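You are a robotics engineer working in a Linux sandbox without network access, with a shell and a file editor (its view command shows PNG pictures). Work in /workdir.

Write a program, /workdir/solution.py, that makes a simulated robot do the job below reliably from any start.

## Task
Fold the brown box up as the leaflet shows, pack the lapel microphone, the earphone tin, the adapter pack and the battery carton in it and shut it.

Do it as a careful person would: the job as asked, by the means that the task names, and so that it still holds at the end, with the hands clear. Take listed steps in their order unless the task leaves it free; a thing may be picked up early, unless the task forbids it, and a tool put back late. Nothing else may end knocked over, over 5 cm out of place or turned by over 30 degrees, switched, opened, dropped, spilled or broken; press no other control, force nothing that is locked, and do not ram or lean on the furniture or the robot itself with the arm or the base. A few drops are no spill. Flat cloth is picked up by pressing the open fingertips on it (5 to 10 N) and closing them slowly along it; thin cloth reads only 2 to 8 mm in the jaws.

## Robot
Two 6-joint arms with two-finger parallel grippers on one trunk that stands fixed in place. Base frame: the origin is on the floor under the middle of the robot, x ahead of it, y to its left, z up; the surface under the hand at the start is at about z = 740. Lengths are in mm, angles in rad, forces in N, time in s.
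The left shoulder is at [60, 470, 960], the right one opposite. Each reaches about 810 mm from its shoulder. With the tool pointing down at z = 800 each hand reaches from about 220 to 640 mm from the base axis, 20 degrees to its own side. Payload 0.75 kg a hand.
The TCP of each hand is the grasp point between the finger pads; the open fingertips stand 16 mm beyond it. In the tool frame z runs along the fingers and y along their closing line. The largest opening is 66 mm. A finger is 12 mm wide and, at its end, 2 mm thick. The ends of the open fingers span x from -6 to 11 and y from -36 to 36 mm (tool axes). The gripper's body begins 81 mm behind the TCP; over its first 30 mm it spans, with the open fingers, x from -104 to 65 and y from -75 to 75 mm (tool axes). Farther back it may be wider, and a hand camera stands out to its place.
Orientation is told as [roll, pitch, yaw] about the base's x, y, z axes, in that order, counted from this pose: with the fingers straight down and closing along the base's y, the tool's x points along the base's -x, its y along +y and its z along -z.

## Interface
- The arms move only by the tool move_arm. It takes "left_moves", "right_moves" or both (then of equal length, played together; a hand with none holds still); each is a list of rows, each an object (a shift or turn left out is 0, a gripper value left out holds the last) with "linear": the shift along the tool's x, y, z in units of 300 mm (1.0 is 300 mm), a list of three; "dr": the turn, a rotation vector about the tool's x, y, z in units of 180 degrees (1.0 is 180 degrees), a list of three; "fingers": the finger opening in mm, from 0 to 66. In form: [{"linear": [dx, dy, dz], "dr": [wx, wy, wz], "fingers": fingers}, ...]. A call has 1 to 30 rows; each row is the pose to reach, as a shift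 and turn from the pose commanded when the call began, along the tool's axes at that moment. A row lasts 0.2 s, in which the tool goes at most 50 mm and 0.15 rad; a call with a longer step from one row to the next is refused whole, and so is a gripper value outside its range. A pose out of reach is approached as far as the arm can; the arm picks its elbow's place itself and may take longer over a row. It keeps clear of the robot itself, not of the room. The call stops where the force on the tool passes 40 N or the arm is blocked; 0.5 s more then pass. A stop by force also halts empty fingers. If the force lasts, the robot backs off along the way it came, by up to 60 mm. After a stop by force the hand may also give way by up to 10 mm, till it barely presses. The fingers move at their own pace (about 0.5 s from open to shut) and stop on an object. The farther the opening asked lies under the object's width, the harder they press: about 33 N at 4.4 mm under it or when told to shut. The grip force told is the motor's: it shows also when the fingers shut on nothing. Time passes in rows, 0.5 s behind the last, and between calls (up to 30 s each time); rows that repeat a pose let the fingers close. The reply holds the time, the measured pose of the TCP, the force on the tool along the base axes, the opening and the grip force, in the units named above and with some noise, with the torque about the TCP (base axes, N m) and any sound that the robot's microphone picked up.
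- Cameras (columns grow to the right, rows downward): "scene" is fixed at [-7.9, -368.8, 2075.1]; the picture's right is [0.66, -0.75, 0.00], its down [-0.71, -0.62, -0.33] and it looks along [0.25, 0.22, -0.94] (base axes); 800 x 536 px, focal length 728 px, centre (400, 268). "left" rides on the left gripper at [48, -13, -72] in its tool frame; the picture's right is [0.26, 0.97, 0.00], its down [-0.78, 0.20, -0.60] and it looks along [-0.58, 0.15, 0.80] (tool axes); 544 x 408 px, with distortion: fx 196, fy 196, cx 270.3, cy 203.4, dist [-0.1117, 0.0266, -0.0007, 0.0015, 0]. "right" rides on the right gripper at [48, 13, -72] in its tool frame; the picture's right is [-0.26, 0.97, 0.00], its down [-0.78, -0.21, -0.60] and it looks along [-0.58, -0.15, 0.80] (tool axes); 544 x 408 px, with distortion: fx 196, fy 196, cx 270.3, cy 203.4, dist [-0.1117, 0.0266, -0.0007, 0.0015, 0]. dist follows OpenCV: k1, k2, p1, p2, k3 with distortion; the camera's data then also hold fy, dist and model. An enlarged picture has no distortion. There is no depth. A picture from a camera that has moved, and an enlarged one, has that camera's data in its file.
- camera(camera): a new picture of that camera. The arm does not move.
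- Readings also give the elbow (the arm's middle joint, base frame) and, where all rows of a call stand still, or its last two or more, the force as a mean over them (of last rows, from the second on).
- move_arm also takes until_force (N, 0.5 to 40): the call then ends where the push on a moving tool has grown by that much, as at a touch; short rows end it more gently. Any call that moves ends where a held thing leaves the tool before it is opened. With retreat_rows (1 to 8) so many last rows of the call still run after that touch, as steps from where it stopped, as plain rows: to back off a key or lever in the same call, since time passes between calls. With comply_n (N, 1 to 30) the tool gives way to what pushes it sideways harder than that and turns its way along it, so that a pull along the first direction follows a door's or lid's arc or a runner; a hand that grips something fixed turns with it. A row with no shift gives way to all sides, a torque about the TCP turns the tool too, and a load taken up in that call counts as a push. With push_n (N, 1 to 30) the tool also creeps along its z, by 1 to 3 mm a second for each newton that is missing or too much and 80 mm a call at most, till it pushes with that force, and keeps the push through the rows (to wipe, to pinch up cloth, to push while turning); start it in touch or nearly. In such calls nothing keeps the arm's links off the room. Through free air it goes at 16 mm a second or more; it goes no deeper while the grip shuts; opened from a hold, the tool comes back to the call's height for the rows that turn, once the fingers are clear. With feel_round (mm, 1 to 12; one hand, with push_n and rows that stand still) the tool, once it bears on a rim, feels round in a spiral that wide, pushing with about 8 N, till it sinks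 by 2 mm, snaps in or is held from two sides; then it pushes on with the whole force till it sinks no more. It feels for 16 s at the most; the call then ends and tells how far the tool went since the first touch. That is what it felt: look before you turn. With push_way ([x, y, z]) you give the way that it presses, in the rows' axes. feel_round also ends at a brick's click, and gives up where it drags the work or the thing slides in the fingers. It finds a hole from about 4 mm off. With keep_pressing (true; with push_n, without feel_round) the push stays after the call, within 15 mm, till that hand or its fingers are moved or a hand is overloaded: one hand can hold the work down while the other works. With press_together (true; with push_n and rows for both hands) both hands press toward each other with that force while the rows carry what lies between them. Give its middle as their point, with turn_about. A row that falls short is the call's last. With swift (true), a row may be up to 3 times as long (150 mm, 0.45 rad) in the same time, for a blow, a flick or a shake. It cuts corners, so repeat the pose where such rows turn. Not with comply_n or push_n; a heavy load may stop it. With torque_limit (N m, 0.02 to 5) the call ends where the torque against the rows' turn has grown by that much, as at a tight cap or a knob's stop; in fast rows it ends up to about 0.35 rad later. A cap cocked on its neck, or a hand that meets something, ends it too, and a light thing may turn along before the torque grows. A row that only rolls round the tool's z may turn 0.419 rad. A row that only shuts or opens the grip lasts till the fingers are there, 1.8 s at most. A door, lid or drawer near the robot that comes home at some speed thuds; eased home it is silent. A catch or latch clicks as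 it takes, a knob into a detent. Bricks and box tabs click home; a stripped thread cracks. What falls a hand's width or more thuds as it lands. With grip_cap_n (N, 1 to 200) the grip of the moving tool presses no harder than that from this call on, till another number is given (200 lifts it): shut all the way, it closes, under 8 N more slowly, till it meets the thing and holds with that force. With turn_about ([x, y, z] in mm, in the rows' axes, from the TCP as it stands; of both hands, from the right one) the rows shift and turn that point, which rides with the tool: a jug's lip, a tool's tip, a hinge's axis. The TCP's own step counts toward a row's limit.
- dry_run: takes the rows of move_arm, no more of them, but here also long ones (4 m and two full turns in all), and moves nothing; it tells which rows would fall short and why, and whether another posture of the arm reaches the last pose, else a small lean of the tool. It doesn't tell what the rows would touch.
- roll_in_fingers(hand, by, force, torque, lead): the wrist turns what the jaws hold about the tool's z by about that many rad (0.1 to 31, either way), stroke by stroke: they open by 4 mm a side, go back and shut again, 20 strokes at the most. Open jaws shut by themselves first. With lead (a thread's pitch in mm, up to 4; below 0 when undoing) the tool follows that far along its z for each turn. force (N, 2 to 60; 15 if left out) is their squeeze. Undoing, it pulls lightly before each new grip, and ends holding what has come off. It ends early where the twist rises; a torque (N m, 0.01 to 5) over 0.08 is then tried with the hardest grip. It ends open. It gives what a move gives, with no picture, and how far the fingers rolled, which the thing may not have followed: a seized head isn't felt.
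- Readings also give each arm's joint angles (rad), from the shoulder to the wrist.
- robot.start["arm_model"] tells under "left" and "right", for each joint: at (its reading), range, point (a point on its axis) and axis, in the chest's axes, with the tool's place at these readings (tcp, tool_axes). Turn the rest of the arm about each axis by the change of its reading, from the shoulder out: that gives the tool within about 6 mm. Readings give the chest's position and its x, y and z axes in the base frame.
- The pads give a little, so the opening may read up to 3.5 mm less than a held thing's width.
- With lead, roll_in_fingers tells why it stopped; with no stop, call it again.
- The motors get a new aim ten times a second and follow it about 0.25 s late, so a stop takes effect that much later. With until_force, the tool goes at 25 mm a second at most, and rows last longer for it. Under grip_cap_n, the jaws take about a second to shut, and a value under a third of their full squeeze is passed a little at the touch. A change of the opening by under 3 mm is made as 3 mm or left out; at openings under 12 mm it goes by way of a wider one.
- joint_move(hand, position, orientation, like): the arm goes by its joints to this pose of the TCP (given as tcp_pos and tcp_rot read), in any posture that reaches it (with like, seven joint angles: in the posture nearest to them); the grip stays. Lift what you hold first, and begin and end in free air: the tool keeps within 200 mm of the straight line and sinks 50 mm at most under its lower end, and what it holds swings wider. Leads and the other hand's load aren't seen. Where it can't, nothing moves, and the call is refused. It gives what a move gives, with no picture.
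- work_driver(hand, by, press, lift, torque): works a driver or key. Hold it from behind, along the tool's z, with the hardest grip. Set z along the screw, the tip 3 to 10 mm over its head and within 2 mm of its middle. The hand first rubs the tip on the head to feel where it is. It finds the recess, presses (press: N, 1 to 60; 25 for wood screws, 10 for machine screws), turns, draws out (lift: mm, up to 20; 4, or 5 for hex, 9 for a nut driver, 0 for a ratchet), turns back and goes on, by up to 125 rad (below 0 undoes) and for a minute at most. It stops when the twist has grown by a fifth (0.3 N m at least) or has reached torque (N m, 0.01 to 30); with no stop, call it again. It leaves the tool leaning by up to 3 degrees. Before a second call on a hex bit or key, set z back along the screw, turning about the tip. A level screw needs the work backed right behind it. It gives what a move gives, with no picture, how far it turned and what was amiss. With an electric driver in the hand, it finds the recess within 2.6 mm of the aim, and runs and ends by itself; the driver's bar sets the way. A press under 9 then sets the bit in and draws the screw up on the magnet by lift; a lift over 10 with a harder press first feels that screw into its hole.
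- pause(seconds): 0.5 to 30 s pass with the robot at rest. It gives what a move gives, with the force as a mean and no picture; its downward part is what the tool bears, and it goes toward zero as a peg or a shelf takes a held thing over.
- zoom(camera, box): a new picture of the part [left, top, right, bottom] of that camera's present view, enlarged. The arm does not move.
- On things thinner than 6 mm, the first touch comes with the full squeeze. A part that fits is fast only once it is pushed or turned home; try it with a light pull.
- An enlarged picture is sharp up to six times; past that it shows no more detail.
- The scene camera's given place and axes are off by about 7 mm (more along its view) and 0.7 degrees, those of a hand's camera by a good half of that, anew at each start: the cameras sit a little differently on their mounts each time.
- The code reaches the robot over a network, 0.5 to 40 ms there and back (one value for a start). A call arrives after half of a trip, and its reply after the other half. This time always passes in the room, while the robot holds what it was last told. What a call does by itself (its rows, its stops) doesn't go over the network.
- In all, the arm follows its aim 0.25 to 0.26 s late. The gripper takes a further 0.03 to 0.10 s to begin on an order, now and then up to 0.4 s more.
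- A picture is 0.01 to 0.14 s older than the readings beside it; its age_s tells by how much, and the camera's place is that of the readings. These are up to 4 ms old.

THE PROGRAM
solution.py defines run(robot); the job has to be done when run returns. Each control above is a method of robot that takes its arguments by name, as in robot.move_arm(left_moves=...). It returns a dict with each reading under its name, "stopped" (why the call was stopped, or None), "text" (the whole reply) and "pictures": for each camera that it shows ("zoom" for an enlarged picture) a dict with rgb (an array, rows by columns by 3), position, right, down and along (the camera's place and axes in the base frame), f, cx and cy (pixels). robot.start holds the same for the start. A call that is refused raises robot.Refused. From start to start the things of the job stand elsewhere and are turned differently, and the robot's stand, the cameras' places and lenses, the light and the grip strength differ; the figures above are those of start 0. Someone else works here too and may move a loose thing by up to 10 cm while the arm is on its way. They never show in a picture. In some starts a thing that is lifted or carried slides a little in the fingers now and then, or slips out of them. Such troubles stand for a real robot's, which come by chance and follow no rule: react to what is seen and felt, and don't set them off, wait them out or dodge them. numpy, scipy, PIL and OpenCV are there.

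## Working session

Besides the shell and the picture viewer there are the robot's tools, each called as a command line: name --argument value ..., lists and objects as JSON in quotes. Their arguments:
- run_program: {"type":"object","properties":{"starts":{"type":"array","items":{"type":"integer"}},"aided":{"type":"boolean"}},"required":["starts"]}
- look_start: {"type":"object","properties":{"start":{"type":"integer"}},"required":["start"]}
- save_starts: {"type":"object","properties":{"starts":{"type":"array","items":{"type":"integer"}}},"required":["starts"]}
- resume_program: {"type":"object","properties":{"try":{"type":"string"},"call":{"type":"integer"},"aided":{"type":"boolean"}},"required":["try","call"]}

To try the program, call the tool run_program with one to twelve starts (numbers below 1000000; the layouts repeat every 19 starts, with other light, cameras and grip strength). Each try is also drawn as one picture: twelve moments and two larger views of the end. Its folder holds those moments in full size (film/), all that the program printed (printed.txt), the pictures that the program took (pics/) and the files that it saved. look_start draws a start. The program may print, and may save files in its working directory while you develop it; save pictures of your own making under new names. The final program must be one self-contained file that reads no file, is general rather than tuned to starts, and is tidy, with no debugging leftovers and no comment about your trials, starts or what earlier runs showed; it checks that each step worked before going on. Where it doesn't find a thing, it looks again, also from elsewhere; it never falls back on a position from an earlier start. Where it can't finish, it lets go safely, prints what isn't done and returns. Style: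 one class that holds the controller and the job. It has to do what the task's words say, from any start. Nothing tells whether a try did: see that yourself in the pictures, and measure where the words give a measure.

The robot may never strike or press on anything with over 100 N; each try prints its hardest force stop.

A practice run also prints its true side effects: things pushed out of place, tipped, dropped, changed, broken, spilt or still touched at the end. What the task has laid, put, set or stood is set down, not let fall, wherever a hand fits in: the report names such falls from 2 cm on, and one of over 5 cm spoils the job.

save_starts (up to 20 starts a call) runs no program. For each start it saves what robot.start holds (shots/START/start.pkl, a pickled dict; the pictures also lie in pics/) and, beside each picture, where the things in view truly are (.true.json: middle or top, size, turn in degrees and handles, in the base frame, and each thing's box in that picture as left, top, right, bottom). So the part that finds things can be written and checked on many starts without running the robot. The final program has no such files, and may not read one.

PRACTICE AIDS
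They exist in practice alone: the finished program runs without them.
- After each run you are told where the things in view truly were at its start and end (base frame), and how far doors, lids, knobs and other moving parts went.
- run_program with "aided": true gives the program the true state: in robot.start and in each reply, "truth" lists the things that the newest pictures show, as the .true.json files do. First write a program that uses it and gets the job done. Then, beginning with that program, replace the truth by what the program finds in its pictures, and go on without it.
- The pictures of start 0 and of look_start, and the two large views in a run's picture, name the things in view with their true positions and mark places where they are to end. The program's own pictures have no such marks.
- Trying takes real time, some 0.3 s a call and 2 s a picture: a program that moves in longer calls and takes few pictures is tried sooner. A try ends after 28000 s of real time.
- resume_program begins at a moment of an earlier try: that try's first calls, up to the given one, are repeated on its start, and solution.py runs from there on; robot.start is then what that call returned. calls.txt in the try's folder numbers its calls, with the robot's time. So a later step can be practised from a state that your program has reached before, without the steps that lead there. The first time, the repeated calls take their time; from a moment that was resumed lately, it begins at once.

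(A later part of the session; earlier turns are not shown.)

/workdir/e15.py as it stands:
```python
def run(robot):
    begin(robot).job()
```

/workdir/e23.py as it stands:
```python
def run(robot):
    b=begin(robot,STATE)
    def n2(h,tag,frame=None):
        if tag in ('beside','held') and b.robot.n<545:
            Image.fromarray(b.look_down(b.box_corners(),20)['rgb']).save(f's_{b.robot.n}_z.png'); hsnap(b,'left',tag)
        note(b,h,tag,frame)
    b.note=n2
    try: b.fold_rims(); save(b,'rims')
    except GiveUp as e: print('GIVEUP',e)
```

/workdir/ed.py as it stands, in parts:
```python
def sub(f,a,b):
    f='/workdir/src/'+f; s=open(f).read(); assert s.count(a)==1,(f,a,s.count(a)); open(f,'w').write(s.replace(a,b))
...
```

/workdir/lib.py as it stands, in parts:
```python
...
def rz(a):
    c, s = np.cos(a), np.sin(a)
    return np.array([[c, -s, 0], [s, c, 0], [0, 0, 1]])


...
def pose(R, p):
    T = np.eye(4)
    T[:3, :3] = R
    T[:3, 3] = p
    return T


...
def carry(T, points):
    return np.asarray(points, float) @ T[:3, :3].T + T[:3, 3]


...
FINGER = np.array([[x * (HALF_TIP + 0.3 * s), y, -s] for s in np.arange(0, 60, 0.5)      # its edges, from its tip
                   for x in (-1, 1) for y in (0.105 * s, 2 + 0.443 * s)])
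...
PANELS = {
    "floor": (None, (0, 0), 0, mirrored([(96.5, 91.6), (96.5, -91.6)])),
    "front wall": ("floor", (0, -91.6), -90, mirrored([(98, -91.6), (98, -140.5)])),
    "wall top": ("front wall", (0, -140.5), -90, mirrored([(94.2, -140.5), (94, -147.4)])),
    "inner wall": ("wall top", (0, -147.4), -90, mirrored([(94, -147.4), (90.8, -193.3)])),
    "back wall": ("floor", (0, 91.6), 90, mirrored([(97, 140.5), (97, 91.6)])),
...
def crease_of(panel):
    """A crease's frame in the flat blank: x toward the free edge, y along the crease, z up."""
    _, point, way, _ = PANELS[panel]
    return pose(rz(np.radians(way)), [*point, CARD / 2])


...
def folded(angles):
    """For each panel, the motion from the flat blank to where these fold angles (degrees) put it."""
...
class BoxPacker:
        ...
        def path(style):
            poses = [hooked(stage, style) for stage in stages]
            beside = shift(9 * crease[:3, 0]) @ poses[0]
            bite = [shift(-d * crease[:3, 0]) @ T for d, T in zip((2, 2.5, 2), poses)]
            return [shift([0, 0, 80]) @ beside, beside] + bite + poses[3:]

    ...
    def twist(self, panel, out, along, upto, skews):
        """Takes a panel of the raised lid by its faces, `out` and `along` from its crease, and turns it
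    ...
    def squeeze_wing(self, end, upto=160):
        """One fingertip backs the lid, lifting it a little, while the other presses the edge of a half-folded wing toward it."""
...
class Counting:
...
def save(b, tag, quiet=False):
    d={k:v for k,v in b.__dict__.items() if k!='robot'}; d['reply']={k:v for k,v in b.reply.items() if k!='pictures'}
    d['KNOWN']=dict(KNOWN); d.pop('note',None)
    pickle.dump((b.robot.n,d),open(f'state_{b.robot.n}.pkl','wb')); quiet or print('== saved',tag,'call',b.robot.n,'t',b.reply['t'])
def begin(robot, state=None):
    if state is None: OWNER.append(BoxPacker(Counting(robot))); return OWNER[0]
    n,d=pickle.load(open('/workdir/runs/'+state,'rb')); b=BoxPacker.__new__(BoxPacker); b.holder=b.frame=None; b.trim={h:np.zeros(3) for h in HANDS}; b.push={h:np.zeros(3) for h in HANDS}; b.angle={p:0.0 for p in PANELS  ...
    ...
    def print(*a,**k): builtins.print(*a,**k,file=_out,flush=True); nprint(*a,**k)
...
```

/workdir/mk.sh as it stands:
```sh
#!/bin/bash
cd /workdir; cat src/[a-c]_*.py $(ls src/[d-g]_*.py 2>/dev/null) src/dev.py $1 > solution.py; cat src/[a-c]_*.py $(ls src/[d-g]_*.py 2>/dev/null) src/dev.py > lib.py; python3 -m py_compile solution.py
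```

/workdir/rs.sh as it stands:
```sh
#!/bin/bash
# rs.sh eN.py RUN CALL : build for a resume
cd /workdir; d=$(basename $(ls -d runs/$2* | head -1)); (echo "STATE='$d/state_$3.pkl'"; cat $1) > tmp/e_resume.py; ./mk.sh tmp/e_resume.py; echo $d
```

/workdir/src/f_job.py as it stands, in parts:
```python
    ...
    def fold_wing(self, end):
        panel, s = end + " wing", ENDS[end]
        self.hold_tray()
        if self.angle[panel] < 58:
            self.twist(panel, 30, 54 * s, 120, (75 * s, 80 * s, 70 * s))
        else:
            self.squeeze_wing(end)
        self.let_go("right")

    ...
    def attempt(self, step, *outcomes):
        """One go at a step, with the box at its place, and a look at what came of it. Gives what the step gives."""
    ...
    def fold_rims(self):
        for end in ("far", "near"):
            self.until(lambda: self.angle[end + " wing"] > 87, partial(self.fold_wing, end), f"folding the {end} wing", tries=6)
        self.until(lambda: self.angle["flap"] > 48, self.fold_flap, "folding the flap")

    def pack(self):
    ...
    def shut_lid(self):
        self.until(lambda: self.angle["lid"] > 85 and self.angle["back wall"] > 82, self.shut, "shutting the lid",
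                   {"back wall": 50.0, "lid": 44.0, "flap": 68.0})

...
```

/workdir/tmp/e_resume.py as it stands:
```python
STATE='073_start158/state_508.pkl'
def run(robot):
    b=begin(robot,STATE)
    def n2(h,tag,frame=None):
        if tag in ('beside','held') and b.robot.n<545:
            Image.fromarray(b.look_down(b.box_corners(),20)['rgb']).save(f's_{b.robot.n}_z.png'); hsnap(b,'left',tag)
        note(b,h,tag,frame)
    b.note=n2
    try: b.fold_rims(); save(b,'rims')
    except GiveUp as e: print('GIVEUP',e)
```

View /workdir/start0/pics/000_scene.png

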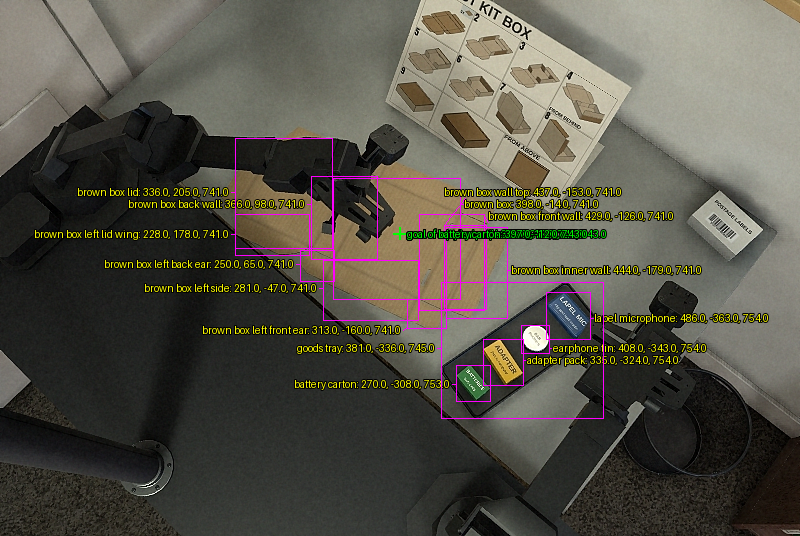

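```bash
cd /workdir && cat ed.py && python3 - <<'E'
from ed import *
sub('f_job.py','            self.squeeze_wing(end)\n','            self.twist(panel, 35, 58 * s, 155, (70 * s, 66 * s, 62 * s))\n')
E
./mk.sh e15.py && python3 mock2.py 400 640 -55 0 39 squeeze; cat runs/073_start158/out.txt | tail -20
```

```text
def sub(f,a,b):
    f='/workdir/src/'+f; s=open(f).read(); assert s.count(a)==1,(f,a,s.count(a)); open(f,'w').write(s.replace(a,b))
def between(f,a,b,new):
    f='/workdir/src/'+f; s=open(f).read(); assert s.count(a)==1,(f,a,s.count(a)); i=s.index(a); j=s.index(b,i+1) if b else len(s); open(f,'w').write(s[:i]+new+s[j:])
tip left(40,(-82))14.3 right(6,90,90)23.6 {}
back wall right(32,(85))10.4 {}
twist far right(32,(85))10.4 left(-1,75)15.2 {}
squeeze far right(32,(85))10.4 left(1,70)13.6 {'l flap/rail': (5.9, 75)}
twist near right(32,(85))10.4 left(-1,-75)6.5 {}
squeeze near right(32,(85))10.4 left(1,-70)14.0 {'l flap/rail': (4.7, 121)}
flap right(32,(85))10.4 left(1,25)0.1 {'left lim': (1.5, 140)}
  easiest right (32, np.int64(85)) 13.0
  easiest left (1, 68) -3.8
SEE 539 fold_wing_far [431. -56.] -1.2 {'front wall': 89.5, 'wall top': 80.0, 'inner wall': 99.0, 'back wall': 40.4, 'near side': 90.0, 'near front ear': 89.5, 'near back ear': 84.4, 'far side': 90.0, 'far front ear': 89.5, 'far back ear': 87.9, 'far wing': 71.5} |  
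STEP fold_wing_far 539
  easiest right (32, np.int64(85)) 13.0
  easiest left (1, 68) -4.2
SEE 570 fold_wing_far [432. -55.] -1.2 {'front wall': 89.5, 'wall top': 80.0, 'inner wall': 99.0, 'back wall': 40.8, 'near side': 90.0, 'near front ear': 89.5, 'near back ear': 84.6, 'far side': 90.0, 'far front ear': 89.5, 'far back ear': 88.5, 'far wing': 71.5} |  
STEP fold_wing_far 570
  easiest right (32, np.int64(85)) 13.1
  easiest left (1, 68) -5.1
SEE 600 fold_wing_far [432. -55.] -1.2 {'front wall': 89.5, 'wall top': 80.0, 'inner wall': 99.0, 'back wall': 41.1, 'near side': 90.0, 'near front ear': 89.5, 'near back ear': 85.0, 'far side': 90.0, 'far front ear': 89.5, 'far back ear': 88.3, 'far wing': 71.9} |  
STEP fold_wing_far 600
  easiest right (32, np.int64(85)) 13.1
  easiest left (1, 68) -5.2
SEE 630 fold_wing_far [432. -54.] -1.0 {'front wall': 89.5, 'wall top': 80.0, 'inner wall': 99.0, 'back wall': 41.3, 'near side': 90.0, 'near front ear': 89.5, 'near back ear': 85.5, 'far side': 90.0, 'far front ear': 89.5, 'far back ear': 89.0, 'far wing': 71.4} |  
STEP fold_wing_far 630
  easiest right (32, np.int64(85)) 13.3
  easiest left (1, 68) -4.9
SEE 661 fold_wing_far [432. -54.] -1.0 {'front wall': 89.5, 'wall top': 80.0, 'inner wall': 99.0, 'back wall': 41.3, 'near side': 90.0, 'near front ear': 89.5, 'near back ear': 85.9, 'far side': 90.0, 'far front ear': 89.5, 'far back ear': 89.4, 'far wing': 71.9} |  
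GIVEUP folding the far wing didn't work
```

```bash
cd /workdir && ./rs.sh e23.py 073_start158 508
```

```text
073_start158
```

resume_program --try "073_start158" --call 508 --aided true

```text
start 158: the program ran to its end; ended at 1162 s after 148 calls; force stops 0; side effects: none; picture: runs/076_start158/film.png
truly, at the start (base frame, mm): brown box middle [469.0, -11.0, 741.0], turned -10.0 degrees; lapel microphone middle [556.0, -283.0, 754.0], turned -93.0 degrees; brown box inside top [469.0, -9.0, 743.0], turned -10.0 degrees; earphone tin middle [476.0, -273.0, 754.0], turned -96.0 degrees; adapter pack middle [401.0, -265.0, 754.0], turned -99.0 degrees; battery carton middle [335.0, -257.0, 753.0], turned -92.0 degrees; brown box left side middle [349.0, 11.0, 741.0], turned to 0.0 degrees (shut 90.0, open 0.0); brown box left front ear middle [329.0, -105.0, 741.0], turned to -0.0 degrees (shut 90.0, open 0.0); brown box left back ear middle [370.0, 124.0, 741.0], turned to 0.0 degrees (shut 90.0, open 0.0); goods tray middle [449.0, -270.0, 745.0], turned -96.0 degrees; brown box inner wall middle [438.0, -180.0, 741.0], turned to 0.0 degrees (shut 90.0, open 0.0); brown box front wall middle [448.0, -125.0, 741.0], turned to -0.0 degrees (shut 90.0, open 0.0); brown box wall top middle [443.0, -153.0, 741.0], turned to -0.0 degrees (shut 90.0, open 0.0); brown box back wall middle [489.0, 104.0, 741.0], turned to -0.0 degrees (shut 90.0, open 0.0); brown box left lid wing middle [400.0, 236.0, 741.0], turned to 0.0 degrees (shut 90.0, open 0.0); brown box right side middle [588.0, -32.0, 741.0], turned to 0.0 degrees (shut 90.0, open 0.0)
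truly, at the end (base frame, mm): brown box middle [436.0, -52.0, 741.0], turned 0.0 degrees; lapel microphone middle [556.0, -283.0, 754.0], turned -93.0 degrees; brown box inside top [436.0, -50.0, 743.0], turned 0.0 degrees; earphone tin middle [476.0, -273.0, 754.0], turned -96.0 degrees; adapter pack middle [401.0, -265.0, 754.0], turned -99.0 degrees; battery carton middle [335.0, -257.0, 753.0], turned -92.0 degrees; brown box lid flap middle [437.0, 212.0, 899.0], turned to 56.1 degrees (shut 90.0, open 0.0); goods tray middle [449.0, -270.0, 745.0], turned -96.0 degrees; brown box left lid wing middle [345.0, 138.0, 842.0], turned to 89.7 degrees (shut 90.0, open 0.0); brown box lid middle [437.0, 147.0, 825.0], turned to 1.7 degrees (shut 90.0, open 0.0)
truly, parts that move: brown box left side turns from 90 (shut) to 0 (open) degrees: 0 at the start, 0 to 89.6 on the way, 89.5 at the end; brown box left front ear turns from 90 (shut) to 0 (open) degrees: -0 at the start, -0 to 89.6 on the way, 89.6 at the end; brown box left back ear turns from 90 (shut) to 0 (open) degrees: 0 at the start, 0 to 85.9 on the way, 85.8 at the end; brown box inner wall turns from 90 (shut) to 0 (open) degrees: 0 at the start, 0 to 98.5 on the way, 98.3 at the end; brown box front wall turns from 90 (shut) to 0 (open) degrees: -0 at the start, -0 to 89.5 on the way, 89.5 at the end; brown box wall top turns from 90 (shut) to 0 (open) degrees: -0 at the start, -0 to 80.7 on the way, 80.7 at the end; brown box back wall turns from 90 (shut) to 0 (open) degrees: -0 at the start, -0 to 39 on the way, 37 at the end; brown box left lid wing turns from 90 (shut) to 0 (open) degrees: 0 at the start, 0 to 150.7 on the way, 89.7 at the end
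```

```bash
cd /workdir && cut -c1-260 runs/076_start158/notes.txt; ls runs/076_start158/*.png
```

```text
STEP fold_wing_far 508
  easiest right (32, np.int64(85)) 13.0
  easiest left (1, 70) 14.3
  [518] l round [-9, 61, 41] [29, 61, 28] e [1 1 3] w40 g0 {'back wall': 38.3, 'far back ear': 88.9, 'far wing': 69.2} box [ 0 -2] -0.5
  [519] l pinched [11, 61, 35] e [1 1 3] w2 g33 {'far wing': 73.6} box [ 0 -1] -0.4
  [520] l at 80 [6, 61, 35] e [1 2 2] w2 g33 {'back wall': 37.0, 'lid': 1.5, 'far wing': 80.4} box [ 0 -1] -0.4
  [521] l at 90 [2, 61, 36] e [2 1 2] w2 g33 {'far wing': 86.9} box [ 0 -1] -0.2
  [522] l at 99 [-5, 61, 36] e [1 1 2] w2 g33 {'far wing': 94.9} box [ 0 -1] -0.2
  [523] l at 108 [-11, 61, 34] e [1 2 2] w2 g33 {'far wing': 102.5} box [ 0 -1] -0.2
  [524] l at 118 [-16, 61, 32] e [0 2 2] w2 g33 {'far wing': 110.1} box [ 0 -1] -0.2
  [525] l at 127 [-21, 61, 29] e [1 2 2] w2 g33 {'far wing': 115.6} box [ 0 -1] -0.2
  [526] l at 136 [-23, 61, 24] e [2 2 1] w2 g33 {'back wall': 35.4, 'far wing': 118.9} box [ 0 -1] -0.2
  [527] l at 146 [-28, 61, 20] e [1 2 2] w2 g33 {'far wing': 125.4} box [ 0 -1] -0.2
  [528] l at 155 [-30, 61, 16] e [2 2 3] w2 g32 {'back wall': 34.4, 'far wing': 127.6} box [ 0 -1] -0.2
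  hsnap 531 held {'inner wall': 98.5, 'near side': 89.6, 'far wing': 126.6, 'flap': 0.6, 'front wall': 89.5, 'wall top': 80.6, 'near front ear': 89.6, 'lid': 1.2, 'near back ear': 85.9, 'far side': 90.0}
  [531] l held [-29, 61, 17] e [1 2 3] w2 g33 {'far wing': 126.6} box [-1 -1] 0.3
  [533] l open [-9, 61, 36] [14, 61, 36] e [2 2 2] w24 g0 {'back wall': 36.6, 'far wing': 75.1} box [-1 -1] 0.2
SEE 539 fold_wing_far [430. -54.] -0.6 {'front wall': 89.5, 'wall top': 80.0, 'inner wall': 99.0, 'back wall': 38.9, 'near side': 90.0, 'near front ear': 89.5, 'near back ear': 86.3, 'far side': 90.0, 'far front ear': 89.5, 'far back ear': 89.8, 'far wing': 77
STEP fold_wing_far 539
  easiest right (32, np.int64(85)) 13.4
  easiest left (1, 70) 16.7
  [549] l round [-14, 60, 37] [25, 61, 29] e [-1  1  0] w40 g0 {} box [ 0 -1] -0.2
  [550] l pinched [6, 61, 33] e [-1  2  0] w2 g33 {'far wing': 80.8} box [ 0 -1] -0.2
  [551] l at 86 [2, 61, 32] e [ 0  2 -2] w2 g33 {'far wing': 85.9} box [ 0 -1] -0.2
  [552] l at 95 [-3, 61, 32] e [ 0  2 -2] w2 g33 {'far wing': 93.4} box [ 0 -1] -0.2
  [553] l at 103 [-9, 61, 32] e [-1  2 -1] w2 g34 {'far wing': 101.3} box [ 0 -1] -0.2
  [554] l at 112 [-15, 61, 30] e [-1  1 -2] w2 g33 {'far wing': 109.1} box [ 0 -1] -0.4
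  [555] l at 120 [-20, 60, 28] e [-1  1 -1] w2 g33 {'far wing': 116.5} box [ 0 -1] -0.4
  [556] l at 129 [-25, 60, 26] e [-1  1 -1] w2 g33 {'far wing': 124.4} box [ 0 -1] -0.4
  [557] l at 138 [-29, 60, 22] e [-1  1 -1] w2 g33 {'far wing': 131.9} box [ 0 -1] -0.4
  [558] l at 146 [-33, 60, 18] e [-2  1  0] w2 g33 {'back wall': 35.5, 'far wing': 140.0} box [ 0 -1] -0.4
  [559] l at 155 [-34, 60, 14] e [-1  1  0] w2 g33 {'flap': -2.6, 'far wing': 143.8} box [ 0 -1] -0.4
  [560] l held [-35, 60, 14] e [-1  1  0] w2 g33 {} box [ 0 -1] -0.4
  [562] l open [-15, 61, 31] [9, 61, 32] e [ 1  2 -2] w24 g0 {'flap': -1.4, 'far wing': 86.0} box [ 0 -1] -0.5
SEE 568 fold_wing_far [431. -53.] -0.6 {'front wall': 89.5, 'wall top': 80.0, 'inner wall': 99.0, 'back wall': 38.0, 'near side': 90.0, 'near front ear': 89.5, 'near back ear': 86.4, 'far side': 90.0, 'far front ear': 89.5, 'far back ear': 90.2, 'far wing': 87
STEP fold_wing_near 568
  easiest right (32, np.int64(85)) 13.5
  easiest left (-1, -75) 11.3
  [578] l round [31, -54, 21] [32, -54, -18] e [-1  0  1] w40 g0 {} box [ 0 -1] -0.5
  [579] l pinched [30, -54, 3] e [-2 -1  3] w2 g33 {'back wall': 37.4} box [ 0 -1] -0.5
  [580] l at 13 [30, -54, 8] e [-2  0  1] w2 g33 {'near wing': 11.0} box [ 0 -1] -0.5
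  [581] l at 27 [28, -54, 13] e [-2 -1  0] w2 g33 {'near wing': 24.1} box [ 0 -1] -0.5
  [582] l at 40 [24, -54, 20] e [-1 -1  0] w2 g33 {'near wing': 37.4} box [ 0 -1] -0.5
  [583] l at 53 [19, -55, 25] e [-1 -1  1] w2 g33 {'near wing': 51.1, 'back wall': 39.0, 'lid': -0.2} box [ 0 -1] -0.5
  [584] l at 67 [13, -55, 27] e [-1 -1  0] w2 g33 {'near wing': 64.7} box [ 0 -1] -0.5
  [585] l at 80 [7, -55, 29] e [ 0 -1  0] w2 g32 {'near wing': 77.9} box [ 0 -1] -0.5
  [586] l at 93 [1, -55, 30] e [-1 -1  0] w2 g33 {'near wing': 92.2} box [ 1 -1] -0.7
  [587] l at 107 [-6, -55, 29] e [ 0 -1  0] w2 g33 {'near wing': 104.7} box [ 1 -1] -0.7
  [588] l at 120 [-12, -55, 25] e [ 0 -1 -1] w2 g33 {'near wing': 118.3} box [ 1 -1] -0.5
  [589] l held [-13, -55, 26] e [-1 -1  0] w2 g33 {} box [ 1 -1] -0.7
  [591] l open [0, -56, 32] [22, -56, 24] e [-2 -2  0] w24 g0 {'near wing': 69.3} box [ 1 -1] -0.5
SEE 597 fold_wing_near [432. -54.] -1.0 {'front wall': 89.5, 'wall top': 80.0, 'inner wall': 99.0, 'back wall': 39.0, 'near side': 90.0, 'near front ear': 89.5, 'near back ear': 84.6, 'near wing': 69.2, 'far side': 90.0, 'far front ear': 89.5, 'far back ear': 
STEP fold_wing_near 597
  easiest right (32, np.int64(85)) 13.3
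  easiest left (1, -70) 17.6
  [608] l round [-6, -59, 42] [31, -59, 27] e [ 0 -1  2] w40 g0 {'near back ear': 85.8} box [0 0] -0.1
  [609] l pinched [14, -59, 34] e [ 1 -2  1] w2 g33 {} box [0 0] -0.1
  [610] l at 79 [9, -59, 36] e [ 2 -2  1] w2 g33 {'near wing': 77.8} box [0 0] -0.1
  [611] l at 88 [2, -60, 36] e [ 1 -2  1] w2 g33 {'near wing': 87.4, 'back wall': 38.0} box [0 0] -0.1
  [612] l at 98 [-4, -60, 34] e [ 1 -2 -1] w2 g33 {'near wing': 97.1, 'back wall': 37.0, 'lid': 1.6} box [0 0] -0.1
  [613] l at 107 [-9, -60, 33] e [ 1 -2  0] w2 g33 {'near wing': 105.7} box [0 0] -0.1
  [614] l at 117 [-15, -59, 31] e [ 0 -2  0] w2 g33 {'near wing': 115.3} box [0 0] -0.1
  [615] l at 126 [-20, -60, 29] e [ 0 -2  0] w2 g33 {'near wing': 123.6} box [0 0] -0.1
  [616] l at 136 [-25, -60, 25] e [ 0 -2  0] w2 g33 {'near wing': 132.7} box [0 0] -0.1
  [617] l at 145 [-29, -60, 19] e [ 0 -2 -1] w2 g33 {'near wing': 142.2} box [0 0] -0.1
  [618] l at 155 [-31, -60, 14] e [ 0 -2 -1] w2 g33 {'near wing': 150.4, 'flap': -9.8} box [0 0] -0.1
  [619] l held [-32, -60, 15] e [ 0 -2  0] w2 g33 {} box [0 0] -0.1
  [621] l open [-12, -59, 35] [12, -59, 36] e [ 1 -2  0] w24 g0 {'near wing': 89.7, 'flap': -1.4} box [0 0] -0.1
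SEE 627 fold_wing_near [432. -53.] -0.6 {'front wall': 89.5, 'wall top': 80.0, 'inner wall': 99.0, 'back wall': 39.1, 'near side': 90.0, 'near front ear': 89.5, 'near back ear': 85.0, 'near wing': 91.7, 'far side': 90.0, 'far front ear': 89.5, 'far back ear': 
STEP fold_flap 627
  easiest right (32, np.int64(85)) 13.7
  easiest left (-1, 25) 5.1
  [637] l round [21, 2, -19] [21, 2, 21] e [0 1 1] w40 g0 {} box [ 0 -1] -0.4
  [638] l pinched [21, 2, 2] e [0 0 2] w2 g33 {'back wall': 38.3} box [ 0 -1] -0.4
  [639] l at 11 [21, 2, 5] e [1 2 2] w2 g33 {'flap': 9.0} box [-1  0] -0.2
  [640] l at 22 [20, 1, 11] e [1 1 4] w2 g33 {'flap': 18.0, 'lid': 3.4} box [-1  0] -0.2
  [641] l at 33 [18, 2, 14] e [2 1 3] w2 g33 {'flap': 29.6, 'back wall': 37.2} box [-1  0] -0.4
  [642] l at 44 [16, 0, 15] e [2 0 1] w2 g33 {'flap': 41.5} box [-1  0] -0.2
  [643] l at 56 [13, 1, 17] e [1 0 1] w2 g33 {'flap': 53.4, 'back wall': 36.2} box [-1  0] -0.4
  [644] l at 67 [10, 0, 20] e [2 0 2] w2 g34 {'flap': 64.0} box [-1  0] -0.2
  [645] l at 78 [6, 1, 22] e [1 0 3] w2 g33 {'flap': 75.3} box [-1  0] -0.4
  [646] l at 89 [1, 1, 22] e [1 0 2] w2 g33 {'flap': 86.8} box [-1  0] -0.5
  [647] l at 100 [-3, 0, 23] e [0 0 3] w2 g33 {'flap': 97.9} box [-1  0] -0.2
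  [648] l held [-4, 0, 23] e [0 0 3] w2 g33 {} box [-1  0] -0.2
  [650] l open [3, 0, 26] [23, 0, 13] e [2 0 3] w24 g0 {'flap': 56.1, 'lid': 1.7} box [-1  0] -0.2
SEE 656 fold_flap [432. -52.] -0.4 {'front wall': 89.5, 'wall top': 80.0, 'inner wall': 99.0, 'back wall': 39.1, 'flap': 55.2, 'near side': 90.0, 'near front ear': 89.5, 'near back ear': 85.4, 'near wing': 91.7, 'far side': 90.0, 'far front ear': 89.5, 'far ba
== saved rims call 656 t 1161.8
runs/076_start158/film.png
runs/076_start158/s_530_z.png
runs/076_start158/s_531_held.png
runs/076_start158/s_539_fold_wing_far.png
runs/076_start158/s_568_fold_wing_far.png
runs/076_start158/s_597_fold_wing_near.png
runs/076_start158/s_627_fold_wing_near.png
runs/076_start158/s_656_fold_flap.png
```

```bash
cd /workdir && cat > tmp/clr.py <<'E'
import sys; sys.path.insert(0,'/workdir')
from mock import *
def gaps(theta,out,along,skew,side=1,flap=0):
    A={'far wing':theta,'flap':flap}
    R=rz(np.radians(skew))@np.column_stack([[0,-side,0],[0,0,side],[-1,0,0]])
    T=folded({p:A.get(p,0) for p in PANELS})['far wing']@crease_of('far wing')@pose(R,[out,along,0])
    pts=np.vstack([carry(T,(FINGER+[0,1.4,0])*[1,s,1]) for s in (1,-1)])
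    over=(abs(pts[:,0])<92.5)&(pts[:,1]<314)
    return (pts[over,2]-2.8).min()
for skew in (55,62,70):
  print('skew',skew)
  for along in (54,58,62):
    print(' along',along,[ (out,max(t for t in range(120,170) if gaps(t,out,along,skew)>0)) for out in (27,29,31,33,35)])
E
python3 tmp/clr.py
```

```text
skew 55
 along 54 [(27, 150), (29, 152), (31, 153), (33, 154), (35, 155)]
 along 58 [(27, 152), (29, 153), (31, 154), (33, 156), (35, 157)]
 along 62 [(27, 153), (29, 155), (31, 156), (33, 157), (35, 158)]
skew 62
 along 54 [(27, 147), (29, 148), (31, 150), (33, 152), (35, 153)]
 along 58 [(27, 149), (29, 150), (31, 152), (33, 153), (35, 155)]
 along 62 [(27, 151), (29, 152), (31, 154), (33, 155), (35, 157)]
skew 70
 along 54 [(27, 142), (29, 144), (31, 146), (33, 148), (35, 150)]
 along 58 [(27, 144), (29, 146), (31, 148), (33, 150), (35, 152)]
 along 62 [(27, 147), (29, 149), (31, 151), (33, 153), (35, 154)]
```

View /workdir/runs/076_start158/s_531_held.png

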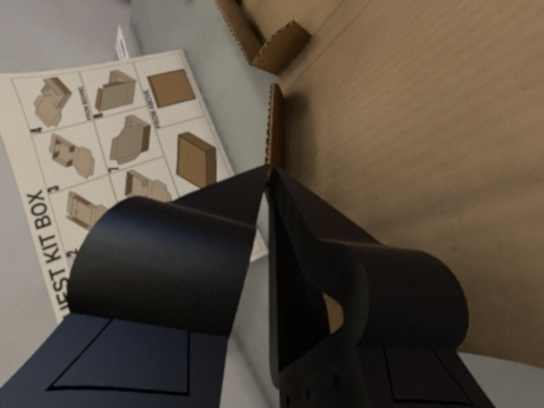

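```bash
cd /workdir && python3 - <<'E'
from ed import *
sub('f_job.py','self.twist(panel, 35, 58 * s, 155, (70 * s, 66 * s, 62 * s))','self.twist(panel, 31, 57 * s, 156, (66 * s, 70 * s, 62 * s))')
E
cat > e24.py <<'E'
def run(robot):
    b=begin(robot,STATE)
    w=b.wait
    try:
        b.attempt(partial(b.fold_wing,'far'))
        b.attempt(partial(b.fold_wing,'near'))
        b.wait=lambda s:w(28)
        b.attempt(partial(b.fold_wing,'near'))
        b.wait=w
        b.fold_rims(); save(b,'rims'); b.pack(); save(b,'packed'); b.shut_lid()
    except GiveUp as e: print('GIVEUP',e)
E
./rs.sh e24.py 073_start158 508; cat src/e_goods.py
```

```text
073_start158

    # -------- the goods

    def find(self, name):
        """Looks for a thing with the scene camera and, unless that shows it clearly, with the right
        hand's: first near where it was or in front of the box, then all over the table."""
        near = self.goods[name][:3, 3] if name in self.goods else carry(self.box, [0, -220, 10])
        for reach in (330, 330, 900):
            picture = self.look_down(np.array([near, carry(self.box, [0, 0, 10])]), reach - 100)
            found = find_thing(picture, self.scene_camera, GOODS[name], near, reach)
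            self.find_note(name, picture, self.scene_camera, found)
            if found and found[0] < 0.8:
                self.goods[name] = found[1]
            elif not self.guarded(partial(self.study, name, found[1][:3, 3] if found else near)):
                continue
            self.first_seen.setdefault(name, self.goods[name])
            return
        raise GiveUp(f"the {name} is nowhere to be seen")

    def study(self, name, near):
        """Looks at a thing from several sides, as it may lean on something or lie on its side. Tells
        whether it was seen."""
        thing, views = GOODS[name], []
        for distance, style in ((170, (15, 0, 0)), (130, (20, 90, 90)), (130, (25, 60, -70)), (260, (10, 0, 30))):
            if distance > 200 and len(views) > 1:
                break
            picture, camera = self.look_from("right", np.r_[near[:2], TABLE + 20], distance, style)
            found = find_thing(picture, camera, thing, near)
            self.find_note(name, picture, camera, found)
            if found:
                views.append(found)
                near = found[1][:3, 3]
        self.swing(right=self.within_reach("right", shift([0, 0, 60]) @ self.target("right")))
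        self.park()
        if not views:
            return False
        planes, start = np.concatenate([view[2] for view in views]), min(views, key=lambda view: view[0])[1]
        tips = [rx(0.6), rx(-0.6), ry(0.6), ry(-0.6), rx(np.pi / 2), ry(np.pi / 2)]
        tipped = min((fit_thing(thing, planes, start @ pose(R, [0, 0, 12]), range(6)) for R in tips), key=lambda fit: fit[0])
        flat = fit_thing(thing, planes, start, (0, 1, 5))
        self.goods[name] = flat[1] if flat[0] < tipped[0] + 0.35 else tipped[1]
        print("  study", name, round(flat[0], 2), round(tipped[0], 2), (inv(self.box) @ self.goods[name])[:3].round(2).tolist())
        return True

    def inside(self, name):
        return (abs(carry(inv(self.box), self.goods[name][:3, 3])) < [82, 76, 29]).all()

    def wall_gap(self, tip, opening):
        """How far the fingers stay from the tray's walls."""
        fingers = np.concatenate([(FINGER[::5] + [0, opening / 2, 0]) * [1, s, 1] for s in (1, -1)])
        x, y, z = carry(inv(self.box) @ tip, fingers).T
        return np.maximum(abs(np.maximum(abs(x) - 96, np.maximum(y - 88, -88 - y))) - 4, z - 51).min()

    def grasp(self, name):
        """How to take a thing as it lies to its place in the box or, if it doesn't lie flat, back to
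        where it was: the fingertips' poses at both ends, and the thing's width between them."""
        thing, G = GOODS[name], self.goods[name]
        frame, width = jaws_frame(thing, G)
        if lies_flat(G):
            there = self.box @ shift([*thing.spot, CARD + thing.size[2] / 2])
        else:
            up = frame[:3, :3].T @ G[:3, 2] * np.sign(G[2, 2])
            there = pose(rotmat(unit([up[1], -up[0], 0]) * min(np.arccos(up[2]), 0.65)), self.first_seen[name][:3, 3])
            there[2, 3] += FOOT + 2 - carry(there @ inv(frame) @ G, body(thing, True))[:, 2].min()

        def ends(style):
            lean, out, flip = style
            R = ry(-np.radians(out)) @ rx(np.radians(lean)) @ rz(flip * np.pi / 2) @ DOWN
            return [T @ pose(R, [0, 6 * np.tan(np.radians(lean)), -3]) for T in (frame, there)]

        outs = (0, 4, 8, 12, -6, 18, -12, -18) if width != thing.size[2] else (0, 15, -15, 30, -30)
        styles = [(lean, out, flip) for out in outs for lean in (*range(0, 40, 4), *range(-6, -40, -6)) for flip in (1, -1)]
        styles.sort(key=lambda k: max(2 - min(self.wall_gap(T, width + 12) for T in ends(k)), 0) // 2)
        return *ends(self.easiest("right", lambda k: [shift([0, 0, z]) @ T for T in ends(k) for z in (0, 65)], styles)), width

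    def approach(self, name):
        """Brings the right hand over a thing and makes sure by its camera how that lies. Gives the grasp."""
        studied = not lies_flat(self.goods[name])
        for _ in range(4):
            pick = self.grasp(name)[0]
            self.swing(fingers={"right": 66}, right=self.within_reach("right", shift([0, 0, 20]) @ pick @ shift([0, 0, -75])))
            if studied:
                return self.grasp(name)
            picture, camera = self.look_now("right")
            found = find_thing(picture, camera, GOODS[name], pick[:3, 3])
            self.find_note(name, picture, camera, found)
            if found and found[0] < 0.9:
                moved, self.goods[name] = apart(found[1], self.goods[name])[0], found[1]
                if moved < 25:
                    return self.grasp(name)
            else:
                self.swing(right=self.within_reach("right", shift([0, 0, 60]) @ self.target("right")))
                studied = self.study(name, (found[1] if found else pick)[:3, 3])
                if not studied:
                    break
        raise Upset(f"the {name} is not where it seemed to be")

    def fetch(self, name):
        """Picks a thing up and sets it down as its grasp says, going low till it has to cross a wall."""
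        def above(T, z):
            return shift([0, 0, z]) @ T

        self.set_down.discard(name)
        pick, place, width = self.approach(name)
        flat, gate = lies_flat(self.goods[name]), 110 + GOODS[name].size[1] / 2
        self.swing(fingers={"right": min(width + 18, 66)}, right=above(pick, 65))
        self.glide(right=above(pick, 24))
        self.settle("right")
        self.glide(speed=40, right=pick)
        self.note("right", "at " + name)
        if self.tip("right")[2, 3] > pick[2, 3] + 7:
            raise Upset(f"a finger has come down on the {name}")
        self.settle("right", tries=1)
        if abs(self.grip("right", 0, 25) - width + 1) > 6:
            raise Upset(f"the jaws have missed the {name}")
        way = [above(pick, 64), above(place, 64)]
        if flat and carry(inv(self.box), pick[:3, 3])[1] < -gate:
            before = shift((-gate - GOODS[name].spot[1]) * self.box[:3, 1]) @ place
            way = [above(pick, 28), above(before, 30), above(before, 64), way[-1]]
        self.carrying = True
        try:
            self.glide(speed=80, right=way[:-1])
            self.check_box()
            self.glide(speed=80, right=[way[-1], above(place, 14)])
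            self.settle("right", tries=2)
            self.glide(speed=20, right=above(place, -1))
        except Upset:
            if self.grip("right", 0, 25) < width - 7:
                raise
            if apart(self.tip("right"), place)[0] > 18:
                self.glide(right=above(self.target("right"), max(pick[2, 3] + 64 - self.target("right")[2, 3], 0)))
                self.glide(speed=60, right=[above(pick, 64), above(pick, 1)])
                raise
        finally:
            self.carrying = False
        self.note("right", "down")
        if flat and self.reply["right_gripper_width"] > width - 7:
            self.set_down.add(name)
        self.grip("right", min(width + 10, 66))
        self.goods[name] = place @ inv(pick) @ self.goods[name]
        self.glide(right=above(place, 75))
        self.park()
```

resume_program --try "073_start158" --call 508 --aided true

```text
start 158: the program crashed; ended at 999 s after 58 calls; force stops 0; side effects: none; picture: runs/077_start158/film.png
truly, at the start (base frame, mm): brown box middle [469.0, -11.0, 741.0], turned -10.0 degrees; lapel microphone middle [556.0, -283.0, 754.0], turned -93.0 degrees; brown box inside top [469.0, -9.0, 743.0], turned -10.0 degrees; earphone tin middle [476.0, -273.0, 754.0], turned -96.0 degrees; adapter pack middle [401.0, -265.0, 754.0], turned -99.0 degrees; battery carton middle [335.0, -257.0, 753.0], turned -92.0 degrees; brown box left side middle [349.0, 11.0, 741.0], turned to 0.0 degrees (shut 90.0, open 0.0); brown box left front ear middle [329.0, -105.0, 741.0], turned to -0.0 degrees (shut 90.0, open 0.0); brown box left back ear middle [370.0, 124.0, 741.0], turned to 0.0 degrees (shut 90.0, open 0.0); goods tray middle [449.0, -270.0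, 745.0], turned -96.0 degrees; brown box inner wall middle [438.0, -180.0, 741.0], turned to 0.0 degrees (shut 90.0, open 0.0); brown box front wall middle [448.0, -125.0, 741.0], turned to -0.0 degrees (shut 90.0, open 0.0); brown box wall top middle [443.0, -153.0, 741.0], turned to -0.0 degrees (shut 90.0, open 0.0); brown box back wall middle [489.0, 104.0, 741.0], turned to -0.0 degrees (shut 90.0, open 0.0); brown box left lid wing middle [400.0, 236.0, 741.0], turned to 0.0 degrees (shut 90.0, open 0.0); brown box right side middle [588.0, -32.0, 741.0], turned to 0.0 degrees (shut 90.0, open 0.0)
truly, at the end (base frame, mm): brown box middle [436.0, -55.0, 741.0], turned -2.0 degrees; lapel microphone middle [556.0, -283.0, 754.0], turned -93.0 degrees; brown box inside top [436.0, -53.0, 743.0], turned -2.0 degrees; earphone tin middle [476.0, -273.0, 754.0], turned -96.0 degrees; adapter pack middle [401.0, -265.0, 754.0], turned -99.0 degrees; battery carton middle [335.0, -257.0, 753.0], turned -92.0 degrees; brown box lid flap middle [444.0, 228.0, 890.0], turned to -1.3 degrees (shut 90.0, open 0.0); goods tray middle [449.0, -270.0, 745.0], turned -96.0 degrees; brown box left lid wing middle [342.0, 138.0, 840.0], turned to 69.1 degrees (shut 90.0, open 0.0); brown box lid middle [441.0, 144.0, 824.0], turned to 1.7 degrees (shut 90.0, open 0.0)
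truly, parts that move: brown box left side turns from 90 (shut) to 0 (open) degrees: 0 at the start, 0 to 89.6 on the way, 89.6 at the end; brown box left front ear turns from 90 (shut) to 0 (open) degrees: -0 at the start, -0 to -0 on the way, -0 at the end; brown box left back ear turns from 90 (shut) to 0 (open) degrees: 0 at the start, 0 to 85.9 on the way, 85.9 at the end; brown box inner wall turns from 90 (shut) to 0 (open) degrees: 0 at the start, 0 to 98.5 on the way, 98.4 at the end; brown box front wall turns from 90 (shut) to 0 (open) degrees: -0 at the start, -0 to 89.5 on the way, 89.5 at the end; brown box wall top turns from 90 (shut) to 0 (open) degrees: -0 at the start, -0 to 80.6 on the way, 80.6 at the end; brown box back wall turns from 90 (shut) to 0 (open) degrees: -0 at the start, -0 to 38.7 on the way, 36.5 at the end; brown box left lid wing turns from 90 (shut) to 0 (open) degrees: 0 at the start, 0 to 118.6 on the way, 69.1 at the end
Traceback (most recent call last):
  File "solution.py", line 2007, in run
    b.attempt(partial(b.fold_wing,'near'))
    ~~~~~~~~~^^^^^^^^^^^^^^^^^^^^^^^^^^^^^
  File "solution.py", line 1763, in attempt
    self.step_note(step)
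    ~~~~~~~~~~~~~~^^^^^^
  File "solution.py", line 1974, in step_note
    save(b,'',quiet=True); print('STEP',b.tag,b.robot.n)
    ~~~~^^^^^^^^^^^^^^^^^
  File "solution.py", line 1923, in save
    pickle.dump((b.robot.n,d),open(f'state_{b.robot.n}.pkl','wb')); quiet or print('== saved',tag,'call',b.robot.n,'t',b.reply['t'])
    ~~~~~~~~~~~^^^^^^^^^^^^^^^^^^^^^^^^^^^^^^^^^^^^^^^^^^^^^^^^^^^
AttributeError: Can't get local object 'run.<locals>.<lambda>'
```

```bash
cd /workdir && grep -v "at [0-9]\{2\} " runs/077_start158/notes.txt | cut -c1-200 | head -20; cat > e24.py <<'E'
def run(robot):
    b=begin(robot,STATE)
    w=BoxPacker.wait
    try:
        b.attempt(partial(b.fold_wing,'far'))
        b.attempt(partial(b.fold_wing,'near'))
        BoxPacker.wait=lambda b,s:w(b,28)
        b.attempt(partial(b.fold_wing,'near'))
        BoxPacker.wait=w
        b.fold_rims(); save(b,'rims'); b.pack(); save(b,'packed'); b.shut_lid()
    except GiveUp as e: print('GIVEUP',e)
E
./rs.sh e24.py 073_start158 508
```

```text
STEP fold_wing_far 508
  easiest right (32, np.int64(85)) 13.0
  easiest left (1, 66) 9.8
  [518] l round [-10, 58, 36] [27, 58, 23] e [ 0 -1  2] w40 g0 {'back wall': 38.3, 'far back ear': 88.9, 'far wing': 69.2} box [ 0 -2] -0.5
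  [519] l pinched [11, 58, 30] e [1 0 2] w2 g33 {'far wing': 72.7} box [ 0 -1] -0.2
  [523] l at 109 [-11, 57, 29] e [-1 -1  1] w2 g33 {'far wing': 106.0} box [ 0 -1] -0.2
  [524] l at 118 [-18, 57, 26] e [-2 -1  0] w2 g33 {'far wing': 114.8} box [ 0 -2] -0.4
  [525] l at 128 [-23, 57, 24] e [-2 -2  1] w2 g34 {'far wing': 123.0} box [ 0 -2] -0.5
  [526] l at 137 [-27, 57, 21] e [-2 -2  1] w2 g33 {'far wing': 131.7} box [ 0 -2] -0.5
  [527] l at 147 [-32, 57, 17] e [-2 -3  2] w2 g33 {'far wing': 141.1} box [ 0 -2] -0.8
  [528] l at 156 [-34, 56, 12] e [-2 -3  1] w2 g33 {'flap': -5.7, 'far wing': 148.7} box [ 0 -2] -0.8
  [529] l held [-35, 57, 12] e [-2 -3  1] w2 g33 {} box [ 0 -2] -0.8
  [531] l open [-16, 58, 29] [8, 58, 30] e [ 1 -1  1] w24 g0 {'flap': -1.4, 'far wing': 88.6} box [ 0 -2] -0.7
SEE 537 fold_wing_far [431. -55.] -1.6 {'front wall': 89.5, 'wall top': 80.0, 'inner wall': 99.0, 'back wall': 38.5, 'near side': 90.0, 'near front ear': 89.5, 'near back ear': 86.1, 'far side': 90.0,
STEP fold_wing_near 537
  easiest right (32, np.int64(85)) 12.8
  easiest left (-1, -75) 12.2
  [547] l round [32, -54, -20] [32, -54, 20] e [0 0 0] w40 g0 {} box [ 0 -1] -0.4
  [548] l pinched [33, -54, 0] e [1 0 0] w2 g34 {} box [ 0 -1] -0.4
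  [556] l at 107 [-6, -54, 27] e [ 1  0 -2] w2 g33 {'near wing': 105.1} box [0 0] -0.4
073_start158
```

resume_program --try "073_start158" --call 508 --aided true

```text
start 158: the program ran to its end; ended at 1328 s after 261 calls; force stops 0; side effects: none; picture: runs/078_start158/film.png
truly, at the start (base frame, mm): brown box middle [469.0, -11.0, 741.0], turned -10.0 degrees; lapel microphone middle [556.0, -283.0, 754.0], turned -93.0 degrees; brown box inside top [469.0, -9.0, 743.0], turned -10.0 degrees; earphone tin middle [476.0, -273.0, 754.0], turned -96.0 degrees; adapter pack middle [401.0, -265.0, 754.0], turned -99.0 degrees; battery carton middle [335.0, -257.0, 753.0], turned -92.0 degrees; brown box left side middle [349.0, 11.0, 741.0], turned to 0.0 degrees (shut 90.0, open 0.0); brown box left front ear middle [329.0, -105.0, 741.0], turned to -0.0 degrees (shut 90.0, open 0.0); brown box left back ear middle [370.0, 124.0, 741.0], turned to 0.0 degrees (shut 90.0, open 0.0); goods tray middle [449.0, -270.0, 745.0], turned -96.0 degrees; brown box inner wall middle [438.0, -180.0, 741.0], turned to 0.0 degrees (shut 90.0, open 0.0); brown box front wall middle [448.0, -125.0, 741.0], turned to -0.0 degrees (shut 90.0, open 0.0); brown box wall top middle [443.0, -153.0, 741.0], turned to -0.0 degrees (shut 90.0, open 0.0); brown box back wall middle [489.0, 104.0, 741.0], turned to -0.0 degrees (shut 90.0, open 0.0); brown box left lid wing middle [400.0, 236.0, 741.0], turned to 0.0 degrees (shut 90.0, open 0.0); brown box right side middle [588.0, -32.0, 741.0], turned to 0.0 degrees (shut 90.0, open 0.0)
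truly, at the end (base frame, mm): brown box middle [436.0, -52.0, 741.0], turned -1.0 degrees; brown box inside top [436.0, -51.0, 743.0], turned -1.0 degrees; goods tray middle [449.0, -270.0, 745.0], turned -96.0 degrees
truly, parts that move: brown box left side turns from 90 (shut) to 0 (open) degrees: 0 at the start, 0 to 89.6 on the way, 89.5 at the end; brown box left front ear turns from 90 (shut) to 0 (open) degrees: -0 at the start, -0 to 89.6 on the way, 89.6 at the end; brown box left back ear turns from 90 (shut) to 0 (open) degrees: 0 at the start, 0 to 89.6 on the way, 89.4 at the end; brown box inner wall turns from 90 (shut) to 0 (open) degrees: 0 at the start, 0 to 98.5 on the way, 97.8 at the end; brown box front wall turns from 90 (shut) to 0 (open) degrees: -0 at the start, -0 to 89.5 on the way, 89.5 at the end; brown box wall top turns from 90 (shut) to 0 (open) degrees: -0 at the start, -0 to 81.3 on the way, 81.3 at the end; brown box back wall turns from 90 (shut) to 0 (open) degrees: -0 at the start, -0 to 90.5 on the way, 87.5 at the end; brown box left lid wing turns from 90 (shut) to 0 (open) degrees: 0 at the start, 0 to 152.5 on the way, 90.5 at the end
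```

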